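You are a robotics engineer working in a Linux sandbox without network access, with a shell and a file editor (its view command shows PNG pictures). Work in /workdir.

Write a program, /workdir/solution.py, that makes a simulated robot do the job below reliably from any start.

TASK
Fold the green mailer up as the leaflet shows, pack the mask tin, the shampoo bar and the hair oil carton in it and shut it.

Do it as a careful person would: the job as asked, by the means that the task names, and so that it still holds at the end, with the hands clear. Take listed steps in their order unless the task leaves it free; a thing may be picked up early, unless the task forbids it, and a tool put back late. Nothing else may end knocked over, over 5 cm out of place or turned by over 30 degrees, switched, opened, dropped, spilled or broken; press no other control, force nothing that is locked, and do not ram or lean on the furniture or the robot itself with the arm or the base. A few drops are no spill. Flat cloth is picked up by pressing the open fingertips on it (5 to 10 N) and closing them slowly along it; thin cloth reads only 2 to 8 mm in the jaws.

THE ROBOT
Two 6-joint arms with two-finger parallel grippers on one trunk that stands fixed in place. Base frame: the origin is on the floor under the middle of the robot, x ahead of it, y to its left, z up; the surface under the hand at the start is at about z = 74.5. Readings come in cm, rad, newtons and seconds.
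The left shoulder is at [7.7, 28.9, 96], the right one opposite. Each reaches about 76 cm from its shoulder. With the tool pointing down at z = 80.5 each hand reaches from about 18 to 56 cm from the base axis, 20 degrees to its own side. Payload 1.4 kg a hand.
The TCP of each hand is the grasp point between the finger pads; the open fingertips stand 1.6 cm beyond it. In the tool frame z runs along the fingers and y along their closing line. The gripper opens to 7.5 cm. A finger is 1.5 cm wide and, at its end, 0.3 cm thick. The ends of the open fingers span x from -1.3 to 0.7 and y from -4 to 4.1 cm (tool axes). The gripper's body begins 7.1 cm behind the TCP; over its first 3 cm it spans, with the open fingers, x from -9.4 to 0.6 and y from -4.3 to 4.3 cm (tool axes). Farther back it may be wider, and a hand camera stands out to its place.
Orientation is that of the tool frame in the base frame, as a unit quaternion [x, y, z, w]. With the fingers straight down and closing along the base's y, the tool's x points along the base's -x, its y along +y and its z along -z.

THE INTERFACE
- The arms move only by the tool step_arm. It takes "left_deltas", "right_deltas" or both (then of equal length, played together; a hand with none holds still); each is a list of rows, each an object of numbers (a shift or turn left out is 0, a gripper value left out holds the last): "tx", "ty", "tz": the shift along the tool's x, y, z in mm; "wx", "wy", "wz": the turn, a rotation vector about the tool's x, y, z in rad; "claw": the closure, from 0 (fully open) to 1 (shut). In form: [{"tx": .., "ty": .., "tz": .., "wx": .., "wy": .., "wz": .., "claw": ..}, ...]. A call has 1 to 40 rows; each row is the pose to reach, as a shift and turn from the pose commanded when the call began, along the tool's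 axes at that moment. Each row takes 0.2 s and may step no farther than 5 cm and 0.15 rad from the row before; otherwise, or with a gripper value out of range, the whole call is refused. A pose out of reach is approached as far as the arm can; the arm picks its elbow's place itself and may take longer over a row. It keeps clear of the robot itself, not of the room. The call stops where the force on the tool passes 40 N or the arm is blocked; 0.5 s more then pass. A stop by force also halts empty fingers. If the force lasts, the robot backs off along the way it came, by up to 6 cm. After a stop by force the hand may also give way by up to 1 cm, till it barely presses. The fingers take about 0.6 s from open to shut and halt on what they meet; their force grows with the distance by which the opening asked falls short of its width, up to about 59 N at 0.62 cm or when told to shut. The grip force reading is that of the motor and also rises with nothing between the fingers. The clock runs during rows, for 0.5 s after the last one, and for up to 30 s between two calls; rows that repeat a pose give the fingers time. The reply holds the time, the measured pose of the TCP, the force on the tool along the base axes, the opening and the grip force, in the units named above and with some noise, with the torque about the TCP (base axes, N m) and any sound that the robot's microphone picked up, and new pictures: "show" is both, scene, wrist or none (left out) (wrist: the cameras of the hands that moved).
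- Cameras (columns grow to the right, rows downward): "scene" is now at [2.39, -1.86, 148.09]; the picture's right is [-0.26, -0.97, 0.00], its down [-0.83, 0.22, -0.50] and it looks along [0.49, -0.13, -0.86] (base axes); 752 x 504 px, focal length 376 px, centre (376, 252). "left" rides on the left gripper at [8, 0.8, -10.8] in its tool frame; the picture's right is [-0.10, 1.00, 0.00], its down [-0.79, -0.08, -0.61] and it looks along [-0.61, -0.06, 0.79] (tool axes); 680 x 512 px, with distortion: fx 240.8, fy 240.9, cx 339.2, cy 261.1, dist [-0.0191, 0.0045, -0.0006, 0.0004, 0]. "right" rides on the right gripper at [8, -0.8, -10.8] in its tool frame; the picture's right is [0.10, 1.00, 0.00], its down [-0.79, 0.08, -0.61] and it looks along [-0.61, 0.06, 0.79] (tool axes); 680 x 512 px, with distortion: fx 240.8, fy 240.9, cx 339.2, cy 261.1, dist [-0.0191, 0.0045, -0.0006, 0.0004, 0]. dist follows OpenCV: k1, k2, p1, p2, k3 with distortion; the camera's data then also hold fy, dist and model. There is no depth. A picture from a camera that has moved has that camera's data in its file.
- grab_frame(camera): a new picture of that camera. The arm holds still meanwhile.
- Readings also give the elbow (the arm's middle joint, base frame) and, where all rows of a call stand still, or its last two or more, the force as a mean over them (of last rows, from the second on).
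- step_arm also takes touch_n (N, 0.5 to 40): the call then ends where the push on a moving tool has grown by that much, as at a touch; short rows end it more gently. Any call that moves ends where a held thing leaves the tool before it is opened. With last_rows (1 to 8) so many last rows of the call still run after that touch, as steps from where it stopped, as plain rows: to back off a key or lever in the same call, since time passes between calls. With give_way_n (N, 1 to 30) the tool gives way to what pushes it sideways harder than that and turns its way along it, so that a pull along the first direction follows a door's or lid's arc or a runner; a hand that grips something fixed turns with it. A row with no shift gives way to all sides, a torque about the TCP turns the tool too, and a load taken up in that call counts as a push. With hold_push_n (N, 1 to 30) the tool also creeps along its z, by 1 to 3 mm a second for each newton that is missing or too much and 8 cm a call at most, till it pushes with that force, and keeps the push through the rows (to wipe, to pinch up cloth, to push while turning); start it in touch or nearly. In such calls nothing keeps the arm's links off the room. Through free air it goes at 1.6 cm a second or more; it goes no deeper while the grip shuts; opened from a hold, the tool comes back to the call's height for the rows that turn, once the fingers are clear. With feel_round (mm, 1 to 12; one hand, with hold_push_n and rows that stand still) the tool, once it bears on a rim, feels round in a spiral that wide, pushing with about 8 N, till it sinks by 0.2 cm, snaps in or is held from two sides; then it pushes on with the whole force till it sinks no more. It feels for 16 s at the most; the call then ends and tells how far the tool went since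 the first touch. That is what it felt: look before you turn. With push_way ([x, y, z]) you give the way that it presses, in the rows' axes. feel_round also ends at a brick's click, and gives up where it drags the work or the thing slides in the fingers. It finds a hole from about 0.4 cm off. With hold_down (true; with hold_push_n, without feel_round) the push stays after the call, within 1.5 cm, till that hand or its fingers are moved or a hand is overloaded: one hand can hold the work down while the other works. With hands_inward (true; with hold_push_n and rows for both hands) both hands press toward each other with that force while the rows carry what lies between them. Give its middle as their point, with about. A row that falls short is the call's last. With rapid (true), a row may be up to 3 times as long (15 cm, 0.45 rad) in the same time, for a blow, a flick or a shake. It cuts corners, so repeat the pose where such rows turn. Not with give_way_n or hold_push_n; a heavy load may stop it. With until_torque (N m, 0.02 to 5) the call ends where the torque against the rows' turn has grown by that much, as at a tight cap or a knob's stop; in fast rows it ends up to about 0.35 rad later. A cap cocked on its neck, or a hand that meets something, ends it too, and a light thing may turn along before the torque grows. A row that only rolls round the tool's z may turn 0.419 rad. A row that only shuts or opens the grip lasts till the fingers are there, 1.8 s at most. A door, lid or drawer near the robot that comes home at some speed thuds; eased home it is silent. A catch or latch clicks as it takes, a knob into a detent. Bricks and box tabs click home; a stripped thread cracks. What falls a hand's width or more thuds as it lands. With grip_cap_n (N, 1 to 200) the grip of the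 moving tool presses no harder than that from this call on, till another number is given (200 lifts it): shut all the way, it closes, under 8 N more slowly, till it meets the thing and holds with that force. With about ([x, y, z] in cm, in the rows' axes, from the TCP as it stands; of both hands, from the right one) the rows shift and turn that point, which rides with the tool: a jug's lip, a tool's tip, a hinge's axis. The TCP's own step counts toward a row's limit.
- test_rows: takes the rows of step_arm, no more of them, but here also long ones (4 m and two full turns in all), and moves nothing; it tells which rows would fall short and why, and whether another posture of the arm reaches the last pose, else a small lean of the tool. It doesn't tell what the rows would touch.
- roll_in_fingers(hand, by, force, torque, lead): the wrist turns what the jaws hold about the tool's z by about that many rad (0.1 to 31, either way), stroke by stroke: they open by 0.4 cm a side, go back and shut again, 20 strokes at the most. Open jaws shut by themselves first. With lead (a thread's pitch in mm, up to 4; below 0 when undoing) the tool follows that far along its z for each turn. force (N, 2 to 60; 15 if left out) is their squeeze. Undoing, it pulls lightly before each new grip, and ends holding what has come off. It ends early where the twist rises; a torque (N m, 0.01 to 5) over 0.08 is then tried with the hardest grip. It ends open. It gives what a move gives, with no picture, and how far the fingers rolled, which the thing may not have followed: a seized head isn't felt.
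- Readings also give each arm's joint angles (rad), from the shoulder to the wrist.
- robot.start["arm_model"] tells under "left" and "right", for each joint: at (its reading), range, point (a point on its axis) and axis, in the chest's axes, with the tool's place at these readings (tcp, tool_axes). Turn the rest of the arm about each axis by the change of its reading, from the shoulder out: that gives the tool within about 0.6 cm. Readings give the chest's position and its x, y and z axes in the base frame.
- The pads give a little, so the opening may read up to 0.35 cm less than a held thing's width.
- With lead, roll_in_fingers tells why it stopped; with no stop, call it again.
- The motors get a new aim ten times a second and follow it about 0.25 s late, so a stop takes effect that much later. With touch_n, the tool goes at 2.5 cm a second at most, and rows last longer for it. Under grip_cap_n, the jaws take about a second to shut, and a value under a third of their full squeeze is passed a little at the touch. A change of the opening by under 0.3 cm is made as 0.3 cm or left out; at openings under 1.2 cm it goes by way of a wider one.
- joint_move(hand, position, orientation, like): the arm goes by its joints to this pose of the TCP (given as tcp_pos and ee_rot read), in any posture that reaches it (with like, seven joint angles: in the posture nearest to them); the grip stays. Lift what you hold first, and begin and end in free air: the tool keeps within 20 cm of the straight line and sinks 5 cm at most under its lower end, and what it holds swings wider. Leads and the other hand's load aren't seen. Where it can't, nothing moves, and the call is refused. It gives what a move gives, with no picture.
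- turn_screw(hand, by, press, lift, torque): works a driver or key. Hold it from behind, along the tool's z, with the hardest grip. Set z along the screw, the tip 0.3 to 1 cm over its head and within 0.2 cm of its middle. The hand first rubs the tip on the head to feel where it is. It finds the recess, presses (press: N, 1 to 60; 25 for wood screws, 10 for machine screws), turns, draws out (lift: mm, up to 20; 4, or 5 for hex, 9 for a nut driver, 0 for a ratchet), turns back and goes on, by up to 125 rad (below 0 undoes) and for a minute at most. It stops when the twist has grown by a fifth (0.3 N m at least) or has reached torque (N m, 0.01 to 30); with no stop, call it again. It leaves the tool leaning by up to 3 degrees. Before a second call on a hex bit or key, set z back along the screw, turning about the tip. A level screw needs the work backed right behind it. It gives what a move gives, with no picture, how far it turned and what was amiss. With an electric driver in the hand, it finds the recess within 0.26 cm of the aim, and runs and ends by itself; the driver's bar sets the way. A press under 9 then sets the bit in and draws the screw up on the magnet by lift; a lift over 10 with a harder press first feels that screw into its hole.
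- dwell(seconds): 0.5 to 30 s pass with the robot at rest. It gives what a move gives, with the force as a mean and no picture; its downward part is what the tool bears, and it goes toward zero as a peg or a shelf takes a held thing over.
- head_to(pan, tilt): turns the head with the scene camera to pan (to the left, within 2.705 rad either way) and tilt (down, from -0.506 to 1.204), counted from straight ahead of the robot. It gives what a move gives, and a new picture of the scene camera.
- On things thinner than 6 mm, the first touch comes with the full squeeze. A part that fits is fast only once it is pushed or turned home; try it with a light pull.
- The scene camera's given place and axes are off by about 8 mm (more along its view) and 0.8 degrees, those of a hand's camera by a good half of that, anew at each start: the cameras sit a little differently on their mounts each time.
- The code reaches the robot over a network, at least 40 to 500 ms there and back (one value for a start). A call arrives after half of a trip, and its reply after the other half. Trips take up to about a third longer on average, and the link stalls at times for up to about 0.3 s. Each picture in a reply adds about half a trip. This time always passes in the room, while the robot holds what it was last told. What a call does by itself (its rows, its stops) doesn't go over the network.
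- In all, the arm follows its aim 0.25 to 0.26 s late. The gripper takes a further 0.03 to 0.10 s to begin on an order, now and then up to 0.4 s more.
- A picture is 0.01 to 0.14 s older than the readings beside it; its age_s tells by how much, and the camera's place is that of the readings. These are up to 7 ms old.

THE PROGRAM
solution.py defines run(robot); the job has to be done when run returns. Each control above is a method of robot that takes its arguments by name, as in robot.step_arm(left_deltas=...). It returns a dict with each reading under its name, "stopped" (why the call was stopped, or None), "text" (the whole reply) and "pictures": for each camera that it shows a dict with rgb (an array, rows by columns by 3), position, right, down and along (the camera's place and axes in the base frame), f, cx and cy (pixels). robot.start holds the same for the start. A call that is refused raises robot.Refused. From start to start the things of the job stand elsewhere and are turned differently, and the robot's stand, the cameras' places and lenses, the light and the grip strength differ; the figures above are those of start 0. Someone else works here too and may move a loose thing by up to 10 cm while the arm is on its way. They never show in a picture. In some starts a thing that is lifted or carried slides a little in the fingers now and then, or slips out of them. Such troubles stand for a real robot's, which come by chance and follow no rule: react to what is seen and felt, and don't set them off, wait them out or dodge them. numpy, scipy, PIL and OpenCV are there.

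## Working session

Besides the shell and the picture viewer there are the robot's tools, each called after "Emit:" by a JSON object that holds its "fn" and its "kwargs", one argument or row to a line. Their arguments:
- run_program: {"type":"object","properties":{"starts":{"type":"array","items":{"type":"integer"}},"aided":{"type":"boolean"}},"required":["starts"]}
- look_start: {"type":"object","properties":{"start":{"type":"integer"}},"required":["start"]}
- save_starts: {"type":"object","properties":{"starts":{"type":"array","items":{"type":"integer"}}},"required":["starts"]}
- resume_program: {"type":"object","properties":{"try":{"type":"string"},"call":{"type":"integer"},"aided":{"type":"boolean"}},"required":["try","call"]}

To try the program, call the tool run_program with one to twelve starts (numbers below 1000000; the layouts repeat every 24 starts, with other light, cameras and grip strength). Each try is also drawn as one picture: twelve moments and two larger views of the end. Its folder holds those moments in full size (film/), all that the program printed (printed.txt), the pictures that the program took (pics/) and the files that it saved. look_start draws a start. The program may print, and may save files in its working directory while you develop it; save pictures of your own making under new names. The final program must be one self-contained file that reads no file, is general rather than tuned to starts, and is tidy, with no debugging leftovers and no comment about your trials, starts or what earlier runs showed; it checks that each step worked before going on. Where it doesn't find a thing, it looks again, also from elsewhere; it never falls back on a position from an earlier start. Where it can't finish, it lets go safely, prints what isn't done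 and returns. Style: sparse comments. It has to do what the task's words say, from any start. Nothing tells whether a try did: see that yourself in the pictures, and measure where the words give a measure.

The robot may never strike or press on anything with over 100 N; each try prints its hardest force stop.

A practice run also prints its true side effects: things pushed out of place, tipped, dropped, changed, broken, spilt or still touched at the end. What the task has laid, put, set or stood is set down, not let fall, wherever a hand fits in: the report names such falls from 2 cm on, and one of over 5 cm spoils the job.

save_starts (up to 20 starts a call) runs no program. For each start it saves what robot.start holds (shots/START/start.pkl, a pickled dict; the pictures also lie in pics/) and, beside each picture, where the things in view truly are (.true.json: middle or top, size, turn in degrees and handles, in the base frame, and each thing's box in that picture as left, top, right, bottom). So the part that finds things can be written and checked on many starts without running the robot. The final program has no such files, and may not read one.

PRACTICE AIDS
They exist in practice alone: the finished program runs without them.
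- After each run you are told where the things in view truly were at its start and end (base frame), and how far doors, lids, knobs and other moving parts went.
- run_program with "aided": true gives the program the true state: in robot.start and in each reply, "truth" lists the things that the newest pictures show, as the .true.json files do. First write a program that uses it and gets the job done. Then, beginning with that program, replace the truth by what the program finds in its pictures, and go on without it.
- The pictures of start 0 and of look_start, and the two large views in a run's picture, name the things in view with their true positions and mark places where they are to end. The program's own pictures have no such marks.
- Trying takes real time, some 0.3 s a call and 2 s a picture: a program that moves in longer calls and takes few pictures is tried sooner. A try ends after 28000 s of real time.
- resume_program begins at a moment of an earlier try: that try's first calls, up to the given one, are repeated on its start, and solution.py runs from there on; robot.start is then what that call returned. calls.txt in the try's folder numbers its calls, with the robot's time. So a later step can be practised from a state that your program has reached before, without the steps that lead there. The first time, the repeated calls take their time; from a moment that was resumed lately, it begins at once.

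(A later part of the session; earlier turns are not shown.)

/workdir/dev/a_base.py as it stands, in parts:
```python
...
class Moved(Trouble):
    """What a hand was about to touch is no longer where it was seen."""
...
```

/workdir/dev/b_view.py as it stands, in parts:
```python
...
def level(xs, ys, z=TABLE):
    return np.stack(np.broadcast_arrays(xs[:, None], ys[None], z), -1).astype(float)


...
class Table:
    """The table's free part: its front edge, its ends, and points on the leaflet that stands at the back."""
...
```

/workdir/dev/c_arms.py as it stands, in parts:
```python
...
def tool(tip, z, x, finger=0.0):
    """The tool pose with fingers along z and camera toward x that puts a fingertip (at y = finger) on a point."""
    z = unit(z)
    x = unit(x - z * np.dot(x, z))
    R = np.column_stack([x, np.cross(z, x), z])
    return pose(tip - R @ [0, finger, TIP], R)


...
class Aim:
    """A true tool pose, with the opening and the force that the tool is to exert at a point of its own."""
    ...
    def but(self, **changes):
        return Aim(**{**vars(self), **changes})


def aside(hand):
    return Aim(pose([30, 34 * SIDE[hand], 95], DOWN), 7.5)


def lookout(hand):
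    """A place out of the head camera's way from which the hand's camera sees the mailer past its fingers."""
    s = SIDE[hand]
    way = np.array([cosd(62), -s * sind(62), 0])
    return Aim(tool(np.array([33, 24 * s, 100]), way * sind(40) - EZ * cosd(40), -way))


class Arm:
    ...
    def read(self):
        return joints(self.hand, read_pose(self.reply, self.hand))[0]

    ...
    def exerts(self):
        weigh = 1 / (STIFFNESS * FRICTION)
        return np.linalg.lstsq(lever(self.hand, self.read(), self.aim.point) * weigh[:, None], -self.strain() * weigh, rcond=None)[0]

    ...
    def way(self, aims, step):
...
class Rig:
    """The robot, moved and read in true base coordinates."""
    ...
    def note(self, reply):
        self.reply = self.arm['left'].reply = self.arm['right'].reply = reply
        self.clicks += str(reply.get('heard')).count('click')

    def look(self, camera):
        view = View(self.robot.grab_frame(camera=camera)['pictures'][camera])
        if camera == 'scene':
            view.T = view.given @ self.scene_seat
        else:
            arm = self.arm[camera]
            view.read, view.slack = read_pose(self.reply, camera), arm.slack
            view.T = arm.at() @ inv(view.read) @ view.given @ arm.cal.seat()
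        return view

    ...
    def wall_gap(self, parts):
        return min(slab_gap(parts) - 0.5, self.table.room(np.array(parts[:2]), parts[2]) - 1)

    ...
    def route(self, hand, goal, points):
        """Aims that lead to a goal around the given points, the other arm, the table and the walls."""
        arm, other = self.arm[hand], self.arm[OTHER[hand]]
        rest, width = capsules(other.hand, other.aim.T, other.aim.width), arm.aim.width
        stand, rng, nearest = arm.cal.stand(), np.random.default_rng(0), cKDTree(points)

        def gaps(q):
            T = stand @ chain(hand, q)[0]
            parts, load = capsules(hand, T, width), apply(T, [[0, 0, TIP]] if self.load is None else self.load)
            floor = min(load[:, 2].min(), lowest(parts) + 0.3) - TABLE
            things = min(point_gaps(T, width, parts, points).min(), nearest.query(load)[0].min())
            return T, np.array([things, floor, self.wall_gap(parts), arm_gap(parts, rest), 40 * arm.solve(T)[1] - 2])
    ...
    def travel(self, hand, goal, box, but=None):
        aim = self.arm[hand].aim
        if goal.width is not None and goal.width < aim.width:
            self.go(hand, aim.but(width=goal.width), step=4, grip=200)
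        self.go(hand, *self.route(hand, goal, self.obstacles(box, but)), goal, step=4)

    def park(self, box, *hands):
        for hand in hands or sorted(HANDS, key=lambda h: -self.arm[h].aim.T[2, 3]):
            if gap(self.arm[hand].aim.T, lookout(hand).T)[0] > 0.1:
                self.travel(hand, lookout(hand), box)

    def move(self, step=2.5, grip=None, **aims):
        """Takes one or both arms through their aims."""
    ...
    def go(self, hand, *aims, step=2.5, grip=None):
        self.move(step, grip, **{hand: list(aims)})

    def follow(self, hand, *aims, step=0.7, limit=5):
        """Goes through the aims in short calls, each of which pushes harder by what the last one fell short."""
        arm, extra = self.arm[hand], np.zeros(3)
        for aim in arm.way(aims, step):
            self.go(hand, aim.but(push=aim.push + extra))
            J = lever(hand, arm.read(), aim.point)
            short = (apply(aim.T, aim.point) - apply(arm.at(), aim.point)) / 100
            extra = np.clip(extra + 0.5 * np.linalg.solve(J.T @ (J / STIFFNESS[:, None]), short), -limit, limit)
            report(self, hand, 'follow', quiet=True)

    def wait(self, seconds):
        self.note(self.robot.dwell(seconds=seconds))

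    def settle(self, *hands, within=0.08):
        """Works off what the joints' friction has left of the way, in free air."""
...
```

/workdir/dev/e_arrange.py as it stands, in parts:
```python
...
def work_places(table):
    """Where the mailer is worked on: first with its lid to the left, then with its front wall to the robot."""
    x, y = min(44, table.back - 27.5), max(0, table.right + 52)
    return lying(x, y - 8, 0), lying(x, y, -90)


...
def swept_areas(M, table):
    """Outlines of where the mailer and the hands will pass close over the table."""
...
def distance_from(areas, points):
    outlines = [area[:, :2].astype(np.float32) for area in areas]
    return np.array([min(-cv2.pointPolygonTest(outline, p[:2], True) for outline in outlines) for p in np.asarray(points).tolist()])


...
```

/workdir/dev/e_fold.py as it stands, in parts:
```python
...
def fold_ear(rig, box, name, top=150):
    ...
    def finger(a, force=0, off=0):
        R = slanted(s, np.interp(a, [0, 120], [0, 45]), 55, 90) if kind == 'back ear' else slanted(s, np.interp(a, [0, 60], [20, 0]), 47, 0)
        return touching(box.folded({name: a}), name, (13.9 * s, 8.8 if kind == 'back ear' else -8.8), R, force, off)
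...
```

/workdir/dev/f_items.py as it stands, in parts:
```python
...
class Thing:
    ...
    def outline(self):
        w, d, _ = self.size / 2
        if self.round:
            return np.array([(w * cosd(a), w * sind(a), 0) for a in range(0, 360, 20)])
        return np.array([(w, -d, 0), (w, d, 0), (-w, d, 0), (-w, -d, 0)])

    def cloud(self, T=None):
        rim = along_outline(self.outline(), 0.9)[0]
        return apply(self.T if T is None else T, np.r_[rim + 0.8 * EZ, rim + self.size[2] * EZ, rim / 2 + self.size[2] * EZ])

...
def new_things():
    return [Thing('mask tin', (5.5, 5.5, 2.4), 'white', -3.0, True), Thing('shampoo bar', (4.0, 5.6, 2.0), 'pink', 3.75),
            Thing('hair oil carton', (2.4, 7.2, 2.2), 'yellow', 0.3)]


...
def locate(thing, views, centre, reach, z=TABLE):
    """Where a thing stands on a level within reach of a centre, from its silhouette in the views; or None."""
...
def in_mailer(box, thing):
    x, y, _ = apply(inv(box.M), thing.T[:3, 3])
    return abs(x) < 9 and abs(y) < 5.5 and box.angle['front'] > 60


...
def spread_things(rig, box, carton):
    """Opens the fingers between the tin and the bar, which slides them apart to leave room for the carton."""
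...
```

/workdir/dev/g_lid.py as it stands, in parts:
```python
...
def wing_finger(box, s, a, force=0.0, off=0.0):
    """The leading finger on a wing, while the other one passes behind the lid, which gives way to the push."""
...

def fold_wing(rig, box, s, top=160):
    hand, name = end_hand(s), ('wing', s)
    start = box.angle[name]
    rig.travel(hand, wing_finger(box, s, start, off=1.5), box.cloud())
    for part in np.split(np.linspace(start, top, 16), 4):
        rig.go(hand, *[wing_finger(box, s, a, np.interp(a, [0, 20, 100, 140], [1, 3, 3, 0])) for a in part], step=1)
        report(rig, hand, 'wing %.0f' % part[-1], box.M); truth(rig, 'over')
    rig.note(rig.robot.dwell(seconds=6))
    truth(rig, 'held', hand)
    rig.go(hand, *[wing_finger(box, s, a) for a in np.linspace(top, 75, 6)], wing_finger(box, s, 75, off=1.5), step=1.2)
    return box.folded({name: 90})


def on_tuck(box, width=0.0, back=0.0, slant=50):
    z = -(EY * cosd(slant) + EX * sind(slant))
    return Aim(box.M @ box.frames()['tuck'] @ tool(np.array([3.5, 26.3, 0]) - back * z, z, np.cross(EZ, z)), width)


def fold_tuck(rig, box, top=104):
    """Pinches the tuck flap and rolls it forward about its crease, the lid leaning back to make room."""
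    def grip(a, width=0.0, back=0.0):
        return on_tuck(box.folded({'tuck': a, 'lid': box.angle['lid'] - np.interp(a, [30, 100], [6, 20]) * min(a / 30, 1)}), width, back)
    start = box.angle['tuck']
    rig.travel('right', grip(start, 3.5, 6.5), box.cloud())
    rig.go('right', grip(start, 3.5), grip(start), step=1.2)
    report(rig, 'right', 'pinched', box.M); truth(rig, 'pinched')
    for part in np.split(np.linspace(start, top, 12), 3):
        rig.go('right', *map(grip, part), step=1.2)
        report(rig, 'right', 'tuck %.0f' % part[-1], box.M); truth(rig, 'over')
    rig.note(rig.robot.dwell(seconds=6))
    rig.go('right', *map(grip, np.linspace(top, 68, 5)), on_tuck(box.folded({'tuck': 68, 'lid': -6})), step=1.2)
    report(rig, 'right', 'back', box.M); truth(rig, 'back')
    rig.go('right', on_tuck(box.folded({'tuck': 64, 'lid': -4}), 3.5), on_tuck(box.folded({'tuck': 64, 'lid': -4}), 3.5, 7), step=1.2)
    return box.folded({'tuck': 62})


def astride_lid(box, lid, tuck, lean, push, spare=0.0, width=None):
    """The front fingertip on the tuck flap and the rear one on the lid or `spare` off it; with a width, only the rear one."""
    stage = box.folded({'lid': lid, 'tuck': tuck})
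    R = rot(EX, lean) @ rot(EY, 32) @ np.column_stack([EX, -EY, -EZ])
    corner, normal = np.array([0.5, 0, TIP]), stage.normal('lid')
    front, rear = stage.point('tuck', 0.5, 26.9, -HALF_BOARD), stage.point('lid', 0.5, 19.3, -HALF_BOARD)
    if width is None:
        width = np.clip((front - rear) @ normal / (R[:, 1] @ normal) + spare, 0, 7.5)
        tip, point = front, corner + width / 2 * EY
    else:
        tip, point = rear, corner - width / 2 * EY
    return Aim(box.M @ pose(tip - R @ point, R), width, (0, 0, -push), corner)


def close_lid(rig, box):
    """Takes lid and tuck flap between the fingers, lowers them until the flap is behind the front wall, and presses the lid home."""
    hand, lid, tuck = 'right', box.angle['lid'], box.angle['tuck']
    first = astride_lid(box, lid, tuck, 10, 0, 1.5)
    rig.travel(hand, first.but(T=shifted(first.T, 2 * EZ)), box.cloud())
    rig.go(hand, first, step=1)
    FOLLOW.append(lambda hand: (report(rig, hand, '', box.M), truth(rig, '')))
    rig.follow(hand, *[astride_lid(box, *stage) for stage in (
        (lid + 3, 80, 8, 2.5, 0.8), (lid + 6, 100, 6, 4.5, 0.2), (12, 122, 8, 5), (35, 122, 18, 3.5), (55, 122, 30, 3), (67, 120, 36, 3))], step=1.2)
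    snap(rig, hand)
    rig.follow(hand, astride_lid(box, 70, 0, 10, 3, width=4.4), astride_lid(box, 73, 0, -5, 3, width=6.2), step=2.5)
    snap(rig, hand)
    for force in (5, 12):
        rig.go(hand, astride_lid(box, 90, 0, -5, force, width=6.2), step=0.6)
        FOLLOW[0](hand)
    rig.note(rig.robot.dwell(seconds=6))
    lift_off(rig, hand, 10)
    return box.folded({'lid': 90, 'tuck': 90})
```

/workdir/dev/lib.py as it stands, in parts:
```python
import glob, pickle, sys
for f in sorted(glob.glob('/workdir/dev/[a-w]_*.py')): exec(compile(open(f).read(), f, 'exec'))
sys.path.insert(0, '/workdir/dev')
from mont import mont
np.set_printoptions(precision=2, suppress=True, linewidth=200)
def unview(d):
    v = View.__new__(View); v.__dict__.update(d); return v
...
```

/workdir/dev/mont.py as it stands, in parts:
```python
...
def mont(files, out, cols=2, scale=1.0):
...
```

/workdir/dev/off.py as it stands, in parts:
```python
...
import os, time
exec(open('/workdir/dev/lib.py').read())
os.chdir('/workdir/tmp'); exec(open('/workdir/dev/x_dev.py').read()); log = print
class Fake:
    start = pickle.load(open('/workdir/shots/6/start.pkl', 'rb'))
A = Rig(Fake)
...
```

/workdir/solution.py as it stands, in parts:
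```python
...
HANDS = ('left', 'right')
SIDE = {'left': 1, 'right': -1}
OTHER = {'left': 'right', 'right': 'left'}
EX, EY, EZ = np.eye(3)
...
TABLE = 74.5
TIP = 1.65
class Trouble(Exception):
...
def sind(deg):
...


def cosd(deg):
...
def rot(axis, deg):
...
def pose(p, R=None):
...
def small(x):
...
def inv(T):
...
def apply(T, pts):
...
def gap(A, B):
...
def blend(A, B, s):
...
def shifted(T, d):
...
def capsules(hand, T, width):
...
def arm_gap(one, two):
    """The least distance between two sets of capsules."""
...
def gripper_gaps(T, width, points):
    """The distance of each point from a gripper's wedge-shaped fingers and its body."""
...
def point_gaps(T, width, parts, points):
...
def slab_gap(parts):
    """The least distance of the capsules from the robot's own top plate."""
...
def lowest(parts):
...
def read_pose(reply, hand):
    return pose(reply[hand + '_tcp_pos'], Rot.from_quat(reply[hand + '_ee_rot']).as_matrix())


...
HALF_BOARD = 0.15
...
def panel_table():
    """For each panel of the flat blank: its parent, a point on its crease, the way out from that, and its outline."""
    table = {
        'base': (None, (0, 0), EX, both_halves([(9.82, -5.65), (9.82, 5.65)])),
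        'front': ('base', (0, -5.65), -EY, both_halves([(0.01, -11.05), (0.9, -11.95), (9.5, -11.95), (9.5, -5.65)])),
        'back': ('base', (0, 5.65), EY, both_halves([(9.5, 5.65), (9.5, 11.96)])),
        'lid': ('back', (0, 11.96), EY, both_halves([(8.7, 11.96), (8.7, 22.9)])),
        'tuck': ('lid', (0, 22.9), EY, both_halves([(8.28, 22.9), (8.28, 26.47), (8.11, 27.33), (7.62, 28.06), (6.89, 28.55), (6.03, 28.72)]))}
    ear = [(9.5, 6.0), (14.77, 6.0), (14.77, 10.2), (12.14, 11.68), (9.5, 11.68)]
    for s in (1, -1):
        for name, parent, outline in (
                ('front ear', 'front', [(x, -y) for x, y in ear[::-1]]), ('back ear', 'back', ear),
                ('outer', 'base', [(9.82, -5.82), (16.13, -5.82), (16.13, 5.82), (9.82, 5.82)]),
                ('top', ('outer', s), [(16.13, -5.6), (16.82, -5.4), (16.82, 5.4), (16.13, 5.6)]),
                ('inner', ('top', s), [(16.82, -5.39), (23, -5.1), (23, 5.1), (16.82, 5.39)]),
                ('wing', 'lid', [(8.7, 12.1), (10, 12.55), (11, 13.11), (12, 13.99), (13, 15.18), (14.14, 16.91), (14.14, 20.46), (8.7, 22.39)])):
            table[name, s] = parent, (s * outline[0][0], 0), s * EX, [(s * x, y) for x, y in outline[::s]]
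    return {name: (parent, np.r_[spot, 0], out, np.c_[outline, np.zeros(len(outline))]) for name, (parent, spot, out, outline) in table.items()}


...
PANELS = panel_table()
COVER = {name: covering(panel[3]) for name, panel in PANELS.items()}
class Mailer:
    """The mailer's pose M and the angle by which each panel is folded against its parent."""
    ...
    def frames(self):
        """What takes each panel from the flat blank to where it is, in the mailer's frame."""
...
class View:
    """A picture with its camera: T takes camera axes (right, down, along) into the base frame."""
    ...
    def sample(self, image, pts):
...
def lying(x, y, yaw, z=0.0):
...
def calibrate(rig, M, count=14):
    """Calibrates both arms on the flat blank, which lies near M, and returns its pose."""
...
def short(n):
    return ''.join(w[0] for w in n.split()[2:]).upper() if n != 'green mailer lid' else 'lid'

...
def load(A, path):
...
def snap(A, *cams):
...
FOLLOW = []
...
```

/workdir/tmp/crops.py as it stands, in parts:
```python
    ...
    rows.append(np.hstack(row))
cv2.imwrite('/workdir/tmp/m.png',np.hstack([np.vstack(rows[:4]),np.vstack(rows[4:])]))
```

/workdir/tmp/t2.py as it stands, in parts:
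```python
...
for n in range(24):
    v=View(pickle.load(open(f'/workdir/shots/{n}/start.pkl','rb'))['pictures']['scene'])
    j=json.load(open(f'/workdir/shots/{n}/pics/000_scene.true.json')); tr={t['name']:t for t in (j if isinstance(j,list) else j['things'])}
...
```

```bash
cd /workdir; git mv 2>/dev/null; mv dev/e_fold.py dev/f_fold.py; mv dev/f_items.py dev/g_items.py; mv dev/g_lid.py dev/h_lid.py
cat > dev/f_fold.py <<'E'


# ---------------------------------------------------------------- front and back wall, the lid lying to the left

def leaning(box, tip, away, tilt, width=0.0, finger=0, push=(0, 0, 0), turn=0):
    """An aim given in the mailer's frame, the hand leaning toward `away`; with finger = 1, the
    fingertip on that side is on the point."""
    spin = rot(EZ, turn)
    z, camera = spin @ -(away * sind(tilt) + EZ * cosd(tilt)), spin @ -EX
    y = finger * width / 2 * np.sign(np.cross(z, camera) @ away)
    return Aim(box.M @ tool(np.array(tip, float), z, camera, y), width, box.M[:3, :3] @ np.array(push, float), (0, y, TIP))


class Swing:
    """The places that a wall passes as it rises about its crease from lying along `out`."""

    def __init__(self, hinge, out):
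        self.hinge, self.out = np.array(hinge, float), out

    def normal(self, angle):
        return EZ * cosd(angle) - self.out * sind(angle)

    def at(self, angle, radius, behind=0.0):
        return self.hinge + radius * (self.out * cosd(angle) + EZ * sind(angle)) - behind * self.normal(angle)


FRONT, BACK = Swing((3, -5.65, 0), -EY), Swing((0, 5.65, 0), EY)


def raised(aim, height):
    return aim.but(T=shifted(aim.T, height * EZ), push=(0, 0, 0))


def lift_off(rig, hand, height=6):
    aim = rig.arm[hand].aim
    rig.go(hand, raised(aim, 0), raised(aim, height))


def hold_base(rig, box, drag, force):
    aim = leaning(box, (3, 3, 0.3), EY, 36)
    rig.travel('left', raised(aim, 4), box)
    rig.go('left', raised(aim, 0.8))
    rig.go('left', aim, aim.but(push=box.M[:3, :3] @ (0, -drag, -force)), step=0.7)


def start_front_wall(rig, box):
    """Butts the flat front wall's edge hard enough to carry it up by friction, so that it stays a little raised."""
    def finger(tip, push=(0, 0, 0)):
        return leaning(box, tip, -EY, 10, 1.5, 1, push, turn=20)
    start, edge = FRONT.at(0, 7.05), FRONT.at(0, 6.05)
    rig.travel('right', finger(start + 6 * EZ), box)
    confirm(rig, 'right', box)
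    rig.go('right', finger(start + 0.7 * EZ))
    hold_base(rig, box, 6, 19)
    rig.go('right', finger(start), finger(start, (0, 0, -5)), finger(edge, (0, 4, -5)), finger(edge, (0, 14, -5)), step=0.7)
    rig.go('right', finger(edge, (0, 14, 0)), *[finger(FRONT.at(a, 6.05), (0, 14, 0.5 - a / 20)) for a in (12, 22, 34)], step=0.7)
    report(rig, 'right', 'flick', box.M)
    rig.go('right', finger(FRONT.at(34, 6.5)), finger(FRONT.at(28, 9)))
    lift_off(rig, 'left')
    return box.folded({'front': 8})


def raise_front_wall(rig, box):
    """Runs an open finger under the raised edge and lifts the wall half way."""
    def finger(tip, push=(0, 0, 0)):
        return leaning(box, tip, -EY, 35, 2.5, 1, push)
    rig.travel('right', finger(FRONT.at(25, 9.5)), box)
    confirm(rig, 'right', box)
    hold_base(rig, box, 3, 18)
    rig.go('right', finger(FRONT.at(6, 7.5)))
    rig.go('right', finger(FRONT.at(1, 7.3), (0, 0, -1.5)), finger(FRONT.at(1, 5.8), (0, 2, -1.5)), finger(FRONT.at(5, 4.6), (0, 4, 0)),
           *[finger(FRONT.at(a, 5, 0.15), 4.5 * FRONT.normal(a)) for a in (20, 40, 60, 75, 88)], step=0.7)
    report(rig, 'right', 'raise', box.M)
    rig.go('right', finger(FRONT.at(60, 5, 0.15)), finger(FRONT.at(35, 8.5)), finger(FRONT.at(60, 12)), step=1.5)
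    lift_off(rig, 'left')
    return box.folded({'front': 40})


def fold_back_wall(rig, box, top=136):
    """Tips the blank by its front wall to get a hand under the lid, then holds the base and folds the back wall over."""
    front, back, hold = box.angle['front'], box.angle['back'], leaning(box, (0, -1.5, 0.3), -EY, 52)

    def wedge(tip, tilt=60, push=(0, 0, 0)):
        return leaning(box, tip, EY, tilt, push=push)

    def presser(angle, behind=-0.3, push=0):
        return leaning(box, FRONT.at(angle, 4.8, behind) - 0.5 * EX, -EY, 10, push=(0, 0, -push))

    def finger(a, force):
        return wedge(BACK.at(a, 5.2, 0.45), np.interp(a, [60, 120], [60, 35]), force * BACK.normal(a))
    if back < 25:
        rig.travel('right', presser(front + 25, -3), box)
        confirm(rig, 'right', box)
        rig.travel('left', wedge((0, 30.7, 1)), box)
        rig.go('right', presser(front + 10), *[presser(a, push=2) for a in np.linspace(front, 0, 4)], presser(0, push=8), step=1)
        rig.go('left', wedge((0, 17, 1)), step=1.5)
        rig.go('right', presser(0), presser(front / 2), presser(front + 15), presser(front + 25, -3), step=1.2)
        rig.go('right', raised(hold, 4))
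    else:
        rig.travel('left', wedge((0, 13, 1)), box)
        rig.travel('right', raised(hold, 4), box)
    rig.go('right', hold, hold.but(push=box.M[:3, :3] @ (0, 3, -18)), step=0.8)
    rig.go('left', wedge((0, 11.5, 1)), *[finger(a, 1.5 + a / 30) for a in np.linspace(30, top, 9)], step=1)
    rig.wait(8)
    report(rig, 'left', 'back', box.M); truth(rig, 'over')
    rig.go('left', *[finger(a, max(0, (a - 75) / 11)) for a in np.linspace(top, 62, 6)], wedge((0, 16, 5), 55), step=1.5)
    lift_off(rig, 'right', 8)
    return box.folded({'back': 76, 'front': min(front, 32)})


def pinching(box, x, slant, camera, width=0.0, push=0, radius=2.6):
    """An aim with the fingers on both sides of the front wall, the hand slanting along it toward +x."""
    tip, up = box.point('front', x, -5.65 - radius), box.frames()['front'][:3, :3] @ -EY
    return Aim(box.M @ tool(tip, -(up * cosd(slant) + EX * sind(slant)), camera * EX), width, (0, 0, -push))


def stand_front_wall(rig, box, top=104):
    """Takes the half-raised front wall between the fingers and rolls it up about its crease."""
    low = max(box.angle['front'], 42)

    def grip(angle, width=0.0, push=0, radius=2.6):
        return pinching(box.folded({'front': angle}), -3, 0, -1, width, push, radius)
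    rig.travel('right', grip(low, 4, radius=8.5), box)
    confirm(rig, 'right', box)
    rig.go('right', grip(low, 4), step=1.5)
    rig.go('right', grip(low + 8, 2, 1), grip(low + 14, 0, 4), step=0.6)
    rig.go('right', *[grip(a, 0, 7) for a in np.linspace(low + 14, top, 6)], step=1)
    rig.wait(6)
    rig.go('right', *[grip(a, 0, 3) for a in np.linspace(top, 62, 5)], grip(62, 3), grip(62, 3, radius=9), step=1.2)
    return box.folded({'front': 59})


def take_front_wall(rig, hand, box, grip, push=0):
    rig.travel(hand, pinching(box, *grip, 2.4, radius=8.5), box)
    confirm(rig, hand, box)
    rig.go(hand, pinching(box, *grip, 2.4), step=1.5)
    rig.go(hand, pinching(box, *grip), pinching(box, *grip, push=push), step=0.7)
    if not 0.1 < rig.arm[hand].width() < 0.5:
        raise Trouble('the front wall is not between the fingers')


def leave_front_wall(rig, hand, box, grip):
    rig.go(hand, pinching(box, *grip), pinching(box, *grip, 2.4), step=0.7)
    rig.go(hand, pinching(box, *grip, 2.4, radius=9), step=1.5)


def shift_mailer(rig, box, goal):
    """Slides the mailer by its front wall as far toward a pose as one grip allows."""
    stages, best = [Mailer(blend(box.M, goal, s), box.angle) for s in np.linspace(0, 1, 13)], (1, 0)
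    for hand, slant, camera in product(HANDS, (0, -30, 30), (1, -1)):
        grip, arm, rooms = (3 * np.sign(slant or SIDE[hand]), slant, camera), rig.arm[hand], []
        for stage in stages:
            aim = pinching(stage, *grip)
            parts, room = capsules(hand, aim.T, 2.4), min(arm.room(aim), arm.room(pinching(stage, *grip, radius=9)))
            if room < 0.12 or rig.wall_gap(parts) < 2.5 or point_gaps(aim.T, 2.4, parts, stage.cloud(['lid', 'tuck', ('wing', 1), ('wing', -1)])).min() < 2:
                break
            rooms.append(room)
        if (len(rooms), min(rooms, default=0)) > best[:2]:
            best = len(rooms), min(rooms), hand, grip
    if best[0] < 2:
        raise Trouble('no hand can move the mailer')
    count, _, hand, grip = best
    take_front_wall(rig, hand, box, grip)
    rig.go(hand, *[pinching(stage, *grip) for stage in stages[:count]], step=1.2)
    leave_front_wall(rig, hand, stages[count - 1], grip)
    return stages[count - 1]


# ---------------------------------------------------------------- the ends, the front wall facing the robot
# An end is told by s: 1 is the right one, -1 the left one.

def end_hand(s):
    return 'right' if s > 0 else 'left'


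def roll_front_wall(rig, box, s, angle, push):
    stages = [box.folded({'front': a}) for a in np.linspace(box.angle['front'], angle, 4)]
    rig.go(end_hand(s), *[pinching(stage, 4 * s, 40 * s, s, push=push) for stage in stages], step=1)
    return stages[-1]


def hold_front_wall(rig, box, s, angle=86, push=10):
    take_front_wall(rig, end_hand(s), box, (4 * s, 40 * s, s), 3)
    return roll_front_wall(rig, box, s, angle, push)


def release_front_wall(rig, box, s, angle):
    box = roll_front_wall(rig, box, s, angle, 3)
    leave_front_wall(rig, end_hand(s), box, (4 * s, 40 * s, s))
    return box


def touching(box, name, spot, R, force=0.0, off=0.0, width=0.0, finger=0):
    """An aim that brings a fingertip of the hand, oriented R, as near to a spot on a panel's outer face as it can come."""
    frame, point = box.frames()[name], (0, finger * (width / 2 + 0.1), TIP)
    normal, cover = frame[:3, 2], apply(frame, COVER[name])
    T = pose(apply(frame, (*spot, -0.4)) - R @ point, R)
    while gripper_gaps(T, width, cover).min() < HALF_BOARD:
        T = shifted(T, -0.05 * normal)
    return Aim(box.M @ shifted(T, -off * normal), width, box.M[:3, :3] @ normal * force, point)


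def slanted(s, azimuth, tilt, roll):
    """A hand's orientation at the end s: leaning out (azimuth 0) or to the front (90),
    with the camera below it (roll 0) or round to the side."""
    away = np.array([s * cosd(azimuth), -sind(azimuth), 0])
    z = -(away * sind(tilt) + EZ * cosd(tilt))
    return tool(np.zeros(3), z, rot(z, s * roll) @ (away * cosd(tilt) - EZ * sind(tilt)))[:3, :3]


def fold_ear(rig, box, name, top=150):
    (kind, s), hand = name, end_hand(name[1])

    def finger(a, force=0, off=0):
        R = slanted(s, np.interp(a, [0, 120], [0, 45]), 55, 90) if kind == 'back ear' else slanted(s, np.interp(a, [0, 60], [20, 0]), 47, 0)
        return touching(box.folded({name: a}), name, (13.9 * s, 8.8 if kind == 'back ear' else -8.8), R, force, off)
    rig.travel(hand, finger(box.angle[name], off=1), box)
    rig.go(hand, *[finger(a, 1.5 + a / 100 if kind == 'back ear' else 1.1 + a / 250) for a in np.linspace(box.angle[name], top, 11)], step=1)
    rig.wait(5)
    report(rig, hand, 'ear', box.M); truth(rig, 'over', hand)
    rig.go(hand, *[finger(a) for a in np.linspace(top, 68, 6)], finger(68, off=1.5), step=1.5)
    return box.folded({name: 85})


def fold_ears(rig, box, s):
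    """Folds both ears at an end well past square, while the other hand holds the front wall."""
    rest = box.angle['front']
    box = observe(rig, hold_front_wall(rig, box, -s))
    for name in ('back ear', s), ('front ear', s):
        if box.angle[name] < EAR_SET:
            box = fold_ear(rig, box, name)
    rig.park(box, end_hand(s))
    return release_front_wall(rig, box, -s, max(rest, 64))


def side_hand(s, out, forward):
    """A hand's orientation at the end s, closing across the side wall and leaning outward and to the front."""
    return rot(EX, forward) @ rot(EY, s * out) @ np.column_stack([-EY, -EX, -EZ])


def along_fingers(box, tip, R, width=0.0, back=0.0, push=0):
    return Aim(box.M @ pose(np.array(tip) - (TIP + back) * R[:, 2], R), width, (0, 0, -push))


def on_side(box, s, width=0.0, back=0.0):
    """An aim with the fingers on both sides of the ears or the wall at the end s."""
    return along_fingers(box, (9.5 * s, 0.6, 1.0), side_hand(s, 0, 36), width, back)


def clamp_walls(rig, box, s):
    """Stands the front and back wall upright and leaves the hand at the other end clamping both ears there."""
    hand, holder = end_hand(s), end_hand(-s)

    def on_ear(a, width=0.0, back=0.0):
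        tip = box.folded({'back': a}).point(('back ear', s), 12.4 * s, 9)
        return along_fingers(box, tip, rot(EX, a - 90) @ side_hand(s, 0, 38), width, back)
    start = box.angle['back']
    rig.travel(hand, on_ear(start, 3, 6), box)
    confirm(rig, hand, box)
    rig.go(hand, on_ear(start, 3), on_ear(start), step=1)
    rig.go(hand, *[on_ear(a) for a in np.linspace(start, 90, 5)], step=0.7)
    box = observe(rig, box.folded({'back': 88}))
    rig.travel(holder, on_side(box, -s, 3.4, 8), box)
    rig.go(holder, on_side(box, -s, 3.4), step=1.2)
    rig.settle(holder)
    rig.go(holder, on_side(box, -s), step=0.7, grip=6)
    report(rig, holder, 'ears', box.M)
    rig.go(hand, rig.arm[hand].aim.but(width=3), on_ear(90, 3, 7), step=1.2)
    box = hold_front_wall(rig, box, s, 90, 6)
    rig.go(holder, rig.arm[holder].aim, grip=200)
    return release_front_wall(rig, box, s, 87)


def side_finger(box, s, outer, upper, force=0.0):
    """The leading finger on the inner wall at a stage of rolling the side over."""
    turned, stage = outer + 2 * upper, box.folded({('outer', s): outer, ('top', s): upper, ('inner', s): upper})
    R = side_hand(s, np.interp(turned, [30, 110, 180], [58, 32, 0]), np.interp(turned, [20, 100], [0, 40]))
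    width = np.interp(turned, [110, 170], [0, 7.3])
    if turned > 180:
        width = np.clip(9.97 - s * stage.point(('inner', s), 21.7 * s, -0.5, -0.4)[0] + np.interp(turned, [180, 220], [1.5, 0.25]), 0, 7.3)
    return touching(stage, ('inner', s), (21.7 * s, -0.5), R, force, 0, width, s)


def roll_side(rig, box, s):
    """Gets a finger under the side flap while the other hand tips the mailer, and rolls the flap up and over the ears."""
    hand, holder = end_hand(s), end_hand(-s)
    hold, edge = rig.arm[holder].aim, np.array([-9.82 * s, 0, -HALF_BOARD])
    tipped = box.M @ pose(edge, rot(EY, -4 * s)) @ pose(-edge) @ inv(box.M)

    def wedge(x, z):
        return along_fingers(box, (x * s, -0.5, z), side_hand(s, 58, 0))
    rig.travel(hand, wedge(25, 1.5), box)
    rig.move(1, **{hand: wedge(24.5, 0.5), holder: hold.but(T=tipped @ hold.T, push=(0, 0, 0))})
    rig.go(hand, wedge(21.8, 0.6), side_finger(box, s, 11, 6), step=1)
    rig.go(holder, hold.but(T=inv(tipped) @ hold.T, push=(0, 0, -8)), step=0.5)
    rig.go(hand, *[side_finger(box, s, a, 12, 1.6) for a in np.linspace(20, 90, 8)], step=1)
    rig.go(holder, hold.but(push=(0, 0, -8)), step=0.5)
    observe(rig, box.folded({('outer', s): 90, ('top', s): 12, ('inner', s): 12}))
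    rig.go(hand, *[side_finger(box, s, 90, b, np.interp(b, [20, 55, 75], [3, 3.5, 1])) for b in (20, 28, 36, 45, 52, 60, 66, 72, 78)], step=0.7)
    report(rig, hand, 'upper', box.M); truth(rig, 'upper', hand)


def lock_side(rig, box, s):
    """Leans the gripper's heel on the rolled wall and squeezes it until both tabs click into their slots."""
    hand, R, heel = end_hand(s), side_hand(s, 0, 46), np.array([0.6, 0, -7.1])

    def pressing(z, width, force=0, y=-3.6):
        x = 9.3 - 0.3 * max(0, width - 1.3)
        return Aim(box.M @ pose(np.array([x * s, y, z]) - R @ heel, R), width, (0, 0, -force), heel)
    before = rig.clicks
    rig.go(hand, pressing(8, 3.2, y=-5), pressing(8, 3.2), pressing(7.1, 3.2), pressing(7, 3.2, 8), step=0.7)
    for force in (12, 16, 20, 22, 22, 22):
        rig.go(hand, pressing(6.9, 0, force), step=0.4)
        rig.go(hand, pressing(6.9, 1.3, force), step=0.4)
        report(rig, hand, force, box.M); truth(rig, 'lock', hand)
        if rig.clicks >= before + 2:
            break
    rig.go(hand, pressing(7, 2.2), pressing(7.6, 2.2), step=0.7)
    if rig.clicks < before + 2:
        raise Trouble('the tabs have not clicked into their slots')
    return box.folded({(name, s): 90 for name in ('outer', 'top', 'inner', 'front ear', 'back ear')})


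def fold_side(rig, box, s):
    """Rolls one side over its ears and locks it, while the other hand holds the far end."""
    holder = end_hand(-s)
    if box.angle['inner', -s] < 75:
        box = clamp_walls(rig, box, s)
    else:
        rig.travel(holder, on_side(box, -s, 2.6, 8), box)
        confirm(rig, holder, box)
        rig.go(holder, on_side(box, -s, 2.6), step=1.2)
        rig.go(holder, on_side(box, -s), step=0.7)
    box = observe(rig, box)
    roll_side(rig, box, s)
    box = lock_side(rig, box, s)
    rig.move(1.2, **{end_hand(e): [on_side(box, e, 2.6), on_side(box, e, 2.6, 9)] for e in (1, -1)})
    return box
E
python3 - <<'E'
p='/workdir/dev/h_lid.py'; s=open(p).read()
a=s.index("def fold_wing("); b=s.index("def on_tuck(")
s=s[:a]+'''def fold_wing(rig, box, s, top=156):
    hand, name = end_hand(s), ('wing', s)
    box = observe(rig, hold_front_wall(rig, box, -s, 88))
    start = box.angle[name]
    rig.travel(hand, wing_finger(box, s, start, off=1.5), box)
    rig.go(hand, *[wing_finger(box, s, a, np.interp(a, [0, 20, 100, 140], [1, 3, 3, 0])) for a in np.linspace(start, top, 16)], step=1)
    rig.wait(6)
    report(rig, hand, 'wing', box.M); truth(rig, 'held')
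    rig.go(hand, *[wing_finger(box, s, a) for a in np.linspace(top, 75, 6)], wing_finger(box, s, 75, off=1.5), step=1.2)
    return release_front_wall(rig, box.folded({name: 92}), -s, 88)


'''+s[b:]
a=s.index("    start = box.angle['tuck']"); b=s.index("def astride_lid(")
s=s[:a]+'''    box = observe(rig, hold_front_wall(rig, box, -1, 88))
    start = box.angle['tuck']
    rig.travel('right', grip(start, 3.5, 6.5), box)
    rig.go('right', grip(start, 3.5), grip(start), step=1.2)
    rig.go('right', *map(grip, np.linspace(start, top, 12)), step=1.2)
    rig.wait(6)
    report(rig, 'right', 'tuck', box.M); truth(rig, 'over')
    rig.go('right', *map(grip, np.linspace(top, 68, 5)), on_tuck(box.folded({'tuck': 68, 'lid': -6})), step=1.2)
    rig.go('right', *[on_tuck(box.folded({'tuck': 64, 'lid': -4}), 3.5, back) for back in (0, 7)], step=1.2)
    return release_front_wall(rig, box.folded({'tuck': 58}), -1, 88)


'''+s[b:]
s=s.replace('''    rig.travel(hand, first.but(T=shifted(first.T, 2 * EZ)), box.cloud())
''','''    rig.travel(hand, raised(first, 2), box)
    confirm(rig, hand, box)
''').replace("    FOLLOW.append(lambda hand: (report(rig, hand, '', box.M), truth(rig, '')))\n","").replace("    snap(rig, hand)\n","    report(rig, hand, 'lid', box.M); truth(rig, 'lid')\n").replace("        FOLLOW[0](hand)\n","").replace("rig.note(rig.robot.dwell(seconds=6))","rig.wait(6)")
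open(p,'w').write(s)
p='/workdir/dev/c_arms.py'; s=open(p).read()
s=s.replace("rest, width = capsules(other.hand, other.aim.T, other.aim.width), arm.aim.width","rest, width = capsules(other.hand, other.aim.T, other.aim.width), max(arm.aim.width, arm.width())")
s=s.replace("            report(self, hand, 'follow', quiet=True)\n","")
open(p,'w').write(s)
E
cat > dev/j_job.py <<'E'


# ---------------------------------------------------------------- the job

EAR_SET = 76


def near(A, B, distance, angle):
    return gap(A, B)[0] < distance and gap(A, B)[1] < angle


class Job:
    """The steps in the leaflet's order, each tried until the cameras show that it has worked."""

    def __init__(self, robot):
        self.rig, self.box = Rig(robot), None
        self.things = self.rig.things = new_things()

    def get_ready(self):
        rig = self.rig
        rig.note(rig.robot.head_to(pan=0, tilt=1.05))
        rig.move(4, **{hand: aside(hand) for hand in HANDS})
        for _ in range(3):
            M = calibrate(rig)
            if M is not None:
                self.box, rig.table = Mailer(M), Table(rig.look('scene'), M)
                return
        raise Trouble('the flat mailer is not to be seen')

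    def find_things(self, things):
        """Looks for the things from where the hands are, and then from elsewhere."""
        rig, table, views = self.rig, self.rig.table, []
        low, high = np.array([table.front, table.right]) + 4, np.array([table.back + 6, min(table.left, 60)]) - 4
        for station in (None, aside, lookout):
            if station:
                if all(near(rig.arm[hand].aim.T, station(hand).T, 1, 5) for hand in HANDS):
                    continue
                for hand in HANDS:
                    rig.travel(hand, station(hand), self.box)
            views += [rig.look(camera) for camera in ('scene',) + HANDS]
            found = [(thing, locate(thing, views, (low + high) / 2, (high - low) / 2)) for thing in things]
            for thing, T in found:
                thing.T = thing.T if T is None else T
                thing.T = shifted(T, 0.3 * EZ) if T is not None and in_mailer(self.box, thing) else thing.T
            things = [thing for thing, T in found if T is None]
            if not things:
                return
        raise Trouble(f'the {things[0].name} is not to be seen')

    def let_go(self):
        """Takes the load off both hands, opens them a little and draws them back."""
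        rig, rig.load = self.rig, None
        for hand, arm in rig.arm.items():
            if not near(arm.aim.T, lookout(hand).T, 1, 5):
                rig.go(hand, Aim(arm.at(), min(7.5, arm.width() + 1.5)), grip=200)
        for hand, arm in rig.arm.items():
            T = arm.aim.T
            exits = [Aim(shifted(T, d)) for d in (-7 * T[:3, 2], -4 * T[:3, 2] + 3 * EZ, 5 * EZ)]
            exits = [aim for aim in exits if arm.room(aim) > 0.02 and rig.wall_gap(capsules(hand, aim.T, arm.aim.width)) > 0]
            if exits and T[2, 3] < 98.5:
                rig.go(hand, exits[0], step=1.2)

    def until(self, what, done, step, *args, tries=3, thing=None):
        """Repeats a step, with the hands clear and a fresh look after each try, until it is done."""
        for _ in range(tries):
            if done():
                return
            log('==', what, self.rig.reply['t'])
            try:
                self.box = step(self.rig, self.box, *args) or self.box
            except Trouble as trouble:
                log('TROUBLE', trouble)
                self.let_go()
                self.box = observe(self.rig, self.box, wide=True)
            self.rig.park(self.box)
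            self.box = observe(self.rig, self.box)
            if thing:
                self.find_things([thing])
            checkpoint(self, what)
        if not done():
            raise Trouble(f'could not {what}')

    def folded(self, least, *names):
        return lambda: all(self.box.angle[name] > least for name in names)

    def lay_straight(self):
        areas, across = swept_areas(self.box.M, self.rig.table), work_places(self.rig.table)[0]

        def out_of_the_way(thing):
            return distance_from(areas, apply(thing.T, thing.outline())).min() > 1
        for thing in sorted(self.things, key=lambda thing: -abs(thing.T[1, 3])):
            self.until(f'set the {thing.name} aside', lambda: out_of_the_way(thing), set_aside, thing, areas, tries=5, thing=thing)
        self.until('lay the blank straight', lambda: near(self.box.M, across, 2, 5), slide_blank, across, tries=8)

    def fold_tray(self):
        until, folded, facing = self.until, self.folded, work_places(self.rig.table)[1]
        until('lift the front wall', folded(6, 'front'), start_front_wall, tries=8)
        until('raise the front wall', lambda: folded(28, 'front')() or folded(25, 'back')(), raise_front_wall)
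        until('fold the back wall up', lambda: folded(62, 'back')() or folded(50, 'front', 'back')(), fold_back_wall)
        until('fold the front wall up', folded(50, 'front'), stand_front_wall)
        until('turn the mailer to the front', lambda: near(self.box.M, facing, 2, 5), shift_mailer, facing, tries=5)
        for s in (-1, 1):
            until('fold the ears in', folded(EAR_SET, ('back ear', s), ('front ear', s)), fold_ears, s)
        for s in (-1, 1):
            until('roll a side wall in', folded(75, ('outer', s), ('top', s), ('inner', s)), fold_side, s, tries=1)

    def pack(self):
        def in_place(thing):
            return np.linalg.norm((self.box.M @ thing.slot - thing.T)[:2, 3]) < 1.5
        for thing in self.things:
            if thing is self.things[-1] and not in_place(thing):
                spread_things(self.rig, self.box, thing)
            self.until(f'pack the {thing.name}', lambda: in_place(thing), pack, thing, tries=5, thing=thing)

    def shut(self):
        until, folded = self.until, self.folded
        for s in (1, -1):
            until('fold a wing of the lid in', folded(86, ('wing', s)), fold_wing, s)
        until('fold the tuck flap in', folded(45, 'tuck'), fold_tuck)
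        until('shut the lid', folded(84, 'lid'), close_lid, tries=1)
E
cat > dev/x_dev.py <<'E'


import pickle, time, os
np.set_printoptions(precision=2, suppress=True, linewidth=200)
LOG = open('log.txt', 'w')
def log(*a):
    print(*a, file=LOG, flush=True)

DEV = dict(G=np.eye(4), n=0, calls=0, rec=True, seen=None)
_note = Rig.note
def noting(self, reply):
    _note(self, reply)
    for k, v in reply.items():
        if not re.match(r'(left|right)_|(left|right) joints|chest|head pan|t$|text|stopped|pictures|truth|arm_model|taken|stops so far', k): log('EXTRA', reply['t'], k, v)
Rig.note = noting

class Spy:
    """Counts calls and gathers the truth."""
    def __init__(self, robot):
        self.robot, self.start, self.truth = robot, robot.start, {}
    def __getattr__(self, name):
        def call(**k):
            r = getattr(self.robot, name)(**k)
            DEV['calls'] += 1
            if name == 'grab_frame': self.truth.update({t['name']: t for t in r.get('truth') or []})
            return r
        return call

def report(A, hand, tag='', M=np.eye(4)):
    arm = A.arm[hand]
    D, C = inv(M) @ arm.at(), inv(M) @ arm.aim.T
    p = apply(C, arm.aim.point)
    log('  ', tag, hand[0], 'err', (apply(D, arm.aim.point) - p).round(1), 'F', (arm.exerts() @ M[:3, :3]).round(0), 'w', arm.width(), A.reply['stopped'] or '')

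def short(n):
    return ''.join(w[0] for w in n.split()[2:]).upper() if n != 'green mailer lid' else 'lid'

NAMES = dict(FW='front', BW='back', lid='lid', TF='tuck')
for c, s in (('L', -1), ('R', 1)):
    NAMES.update({c + 'OW': ('outer', s), c + 'WT': ('top', s), c + 'IW': ('inner', s), c + 'FE': ('front ear', s), c + 'BE': ('back ear', s), c + 'LW': ('wing', s)})

def show(T, tag):
    d = {short(t['name']): round(t['now']) for t in T.values() if 'now' in t}
    m = T.get('green mailer')
    old = DEV['seen'] or {}
    log('     ', tag, *([m['centre'][:2], m['yaw']] + [f"tilt {m['tilt']}"] * (m['tilt'] > 0) if m else []), ' '.join(f'{k}={v}' for k, v in sorted(d.items()) if abs(v - old.get(k, 0)) > 1))
    DEV['seen'] = {**old, **{k: v for k, v in d.items() if abs(v - old.get(k, 0)) > 1}}

def truth(A, tag='', cam='scene'):
    if not AIDED: return
    A.robot.truth = {}
    A.robot.grab_frame(camera=cam)
    show(A.robot.truth, tag)

def truth_box(T, box):
    m = T.get('green mailer')
    M = DEV['G'] @ lying(*m['centre'][:2], m['yaw']) if m else box.M
    return Mailer(M, {**box.angle, **{NAMES[short(t['name'])]: t['now'] for t in T.values() if 'now' in t}})

def record(A, tag, cams, box, **more):
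    A.robot.truth = {}
    views = {c: A.look(c) for c in cams}
    DEV['n'] += 1
    if DEV['rec']:
        pickle.dump(dict(views={c: dict(T=v.T, f=v.f, c=v.c, dist=v.dist, png=cv2.imencode('.png', v.rgb)[1]) for c, v in views.items()}, truth=A.robot.truth, G=DEV['G'],
                     arms={h: (a.at(), a.width()) for h, a in A.arm.items()}, tag=tag, prior=(box.M, box.angle), things=[t.T for t in A.things], **more), open(f"rec_{DEV['n']:03d}.pkl", 'wb'))
    return views, A.robot.truth

def observe(A, box, wide=False):
    _, T = record(A, 'observe', ('scene',) + HANDS, box)
    show(T, f"obs{DEV['n']}")
    return truth_box(T, box)

def confirm(A, hand, box):
    _, T = record(A, 'confirm', (hand,), box)
    if gap(truth_box(T, box).M, box.M)[0] > 1.2: raise Moved('the mailer has been moved')

def held(A, hand, thing, G):
    _, T = record(A, 'held', (hand,), Mailer(np.eye(4)), name=thing.name, grip=G)
    t = T.get(thing.name)
    if t: log('      held off', (apply(inv(A.arm[hand].at() @ inv(G)), apply(DEV['G'], t['centre'])) - thing.size[2] / 2 * EZ).round(1), 'tilt', t['tilt'])

def checkpoint(job, what):
    A = job.rig
    state = dict(arms={h: dict(x=a.cal.x, frame=a.cal.frame, sent=a.sent, slack=a.slack, trim=a.trim, aim=vars(a.aim)) for h, a in A.arm.items()}, seat=A.scene_seat,
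                 table=vars(A.table), things=[t.T for t in job.things], box=(job.box.M, job.box.angle), dev=DEV)
    pickle.dump(state, open(f"cp_{DEV['calls']}.pkl", 'wb'))
    T = A.robot.truth
    if what.startswith(('set', 'pack', 'ready')):
        log('      things', *[f"{th.name.split()[-1]} {th.T[:2, 3].round(1)} e{(th.T[:2, 3] - apply(DEV['G'], T[th.name]['centre'])[:2]).round(1)}" for th in job.things if th.name in T])
    log('   cp', DEV['calls'])

def restore(job, path):
    d, A = pickle.load(open('/workdir/runs/' + path + '.pkl', 'rb')), job.rig
    for h, a in A.arm.items():
        s = d['arms'][h]
        a.cal.x, a.cal.frame, a.sent, a.slack, a.trim, a.aim = s['x'], s['frame'], s['sent'], s['slack'], s['trim'], Aim(**s['aim'])
    A.scene_seat, A.table, job.box = d['seat'], Table.__new__(Table), Mailer(*d['box'])
    vars(A.table).update(d['table'])
    for th, T in zip(job.things, d['things']): th.T = T
    DEV.update(d['dev']); DEV['seen'] = None

def begin(job):
    job.get_ready()
    t = job.rig.table
    log('table', t.front, t.back, t.right, t.left)
    m = job.rig.robot.truth.get('green mailer')
    if m: DEV['G'] = job.box.M @ inv(lying(*m['centre'][:2], m['yaw']))
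    job.find_things(job.things)
    checkpoint(job, 'ready')

def gaps(A, hand, aim, box, skip=()):
    w = aim.width if aim.width is not None else A.arm[hand].aim.width
    parts = capsules(hand, aim.T, w)
    g = {n: point_gaps(aim.T, w, parts, box.cloud([n])).min() for n in PANELS if n not in skip}
    o = A.arm[OTHER[hand]]
    near = ' '.join(f"{n if isinstance(n, str) else n[0] + '+-'[n[1] < 0]}={v:.1f}" for n, v in sorted(g.items(), key=lambda e: e[1])[:3])
    return f'room {A.arm[hand].room(aim):.2f} slab {slab_gap(parts):.1f} low {lowest(parts) - TABLE:.1f} arm {arm_gap(parts, capsules(o.hand, o.aim.T, o.aim.width)):.1f} | {near}'

AIDED = True
def guarded(robot, *steps):
    global AIDED
    AIDED = 'truth' in robot.start
    job = Job(Spy(robot))
    try:
        for step in steps: step(job)
        log('FINISHED', job.rig.reply['t'])
    except Exception:
        import traceback
        log('FAILED', job.rig.reply['t'], traceback.format_exc(limit=-3))
E
cat > dev/e1.py <<'E'


def run(robot):
    guarded(robot, begin, Job.lay_straight, Job.fold_tray, Job.pack, Job.shut)
E
cat > dry <<'E'
#!/usr/bin/env python3
# dry-runs the job's steps on the layouts given, against a stand-in robot that just follows its rows
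import os, sys, pickle, json, glob, time
os.chdir('/workdir/tmp')
exec(compile(open('/workdir/solution.py').read(), '/workdir/solution.py', 'exec'))
class Fake:
    def __init__(s):
        s.start = s.r = dict(pickle.load(open('/workdir/shots/6/start.pkl', 'rb'))); s.w = {h: 7.5 for h in HANDS}; s.calls = 0
    def step_arm(s, **k):
        s.calls += 1
        for h in HANDS:
            if h + '_deltas' in k:
                last = np.zeros(6)
                for row in k[h + '_deltas']:
                    v = np.array([row[c] for c in ('tx', 'ty', 'tz', 'wx', 'wy', 'wz')])
                    assert np.linalg.norm(v[:3] - last[:3]) <= 50 and (Rot.from_rotvec(v[3:]) * Rot.from_rotvec(last[3:]).inv()).magnitude() <= 0.15, 'row too long'
                    last = v
                s.put(h, read_pose(s.r, h) @ small(np.r_[v[:3] / 10, np.degrees(v[3:])]))
                s.r[h + '_width'] = max(7.5 * (1 - row['claw']), HOLD[0])
        s.r['t'] += 0.5 + 0.2 * len(next(v for v in k.values() if isinstance(v, list)))
        s.r['stopped'] = None
        return s.r
    def put(s, h, T): s.r[h + '_tcp_pos'], s.r[h + '_ee_rot'] = T[:3, 3], Rot.from_matrix(T[:3, :3]).as_quat()
    def dwell(s, **k): return s.r
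    def grab_frame(s, **k): return s.r
HOLD = [0.23]
def observe(rig, box, *a, **k): return box
def confirm(*a, **k): pass
def confirm_thing(rig, hand, thing): HOLD[0] = thing.size[0]; return np.eye(4)
def checkpoint(*a): HOLD[0] = 0.23
truth = held = report = confirm
Rig.settle = Job.find_things = confirm
_lock = lock_side
def lock_side(rig, box, s):
    try: _lock(rig, box, s)
    except Trouble as t:
        if 'click' not in str(t): raise
    return box.folded({(name, s): 90 for name in ('outer', 'top', 'inner', 'front ear', 'back ear')})
def log(*a):
    if a[0] in ('TROUBLE', 'aside') or VERBOSE: print('    ', *a)
VERBOSE = 'v' in sys.argv
steps = [Job.lay_straight] if 's' in sys.argv else [Job.lay_straight, Job.fold_tray, Job.pack, Job.shut]
TABLES = pickle.load(open('/workdir/tmp/tables.pkl', 'rb'))
for n in [int(a) for a in sys.argv[1:] if a.isdigit()] or [1]:
    d = {}
    for f in glob.glob(f'/workdir/shots/{n}/pics/*.true.json'):
        j = json.load(open(f)); d.update({t['name']: t for t in (j if isinstance(j, list) else j['things'])})
    R = Fake()
    for h in HANDS: R.put(h, aside(h).T)
    job = Job(R); t0 = time.time()
    job.box = Mailer(lying(*d['green mailer']['centre'][:2], d['green mailer']['yaw']))
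    for th in job.things: th.T = lying(*d[th.name]['centre'][:2], d[th.name]['yaw'], -0.15)
    tb = job.rig.table = Table.__new__(Table)
    tb.front, tb.back, tb.right = TABLES[n]; tb.left = 69
    tb.leaflet = np.array([(tb.back, y, TABLE + z) for y in np.arange(-25, 25, 1.5) for z in np.arange(0, 30, 2.5)])
    try:
        for step in steps: step(job)
        print(n, 'dry ok', round(R.r['t']), 's', R.calls, 'calls', round(time.time() - t0), 'cpu')
    except Trouble as t: print(n, 'FAILED', t)
E
python3 - <<'E'
exec(open('/workdir/dev/lib.py').read())
# rough table bounds per layout (measured where a parked survey exists)
known={0:(25,78.5,-59.5),1:(20,72,-49.5),7:(25,74,-54.5),9:(25,74.5,-59.5),15:(35,88.5,-49.5),16:(20,71,-49.5),19:(30,84.5,-65),20:(20,74,-59.5)}
tiles=[]
for n in range(24):
    if n in known: continue
    v=View(pickle.load(open(f'/workdir/shots/{n}/start.pkl','rb'))['pictures']['scene'])
    im=v.sample(v.rgb,level(np.arange(100,10,-0.45),np.arange(60,-75,-0.45)))[...,::-1].copy()
    for x in (20,30,70,80): cv2.line(im,(0,int((100-x)/.45)),(400,int((100-x)/.45)),(0,0,255))
    for y in (-50,-60): cv2.line(im,(int((60-y)/.45),0),(int((60-y)/.45),400),(255,0,0))
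    cv2.putText(im,str(n),(4,16),0,0.6,(0,0,255),2)
    tiles.append(im)
mont(tiles,'/workdir/tmp/m.png',4)
E
```

```text
(no output)
```

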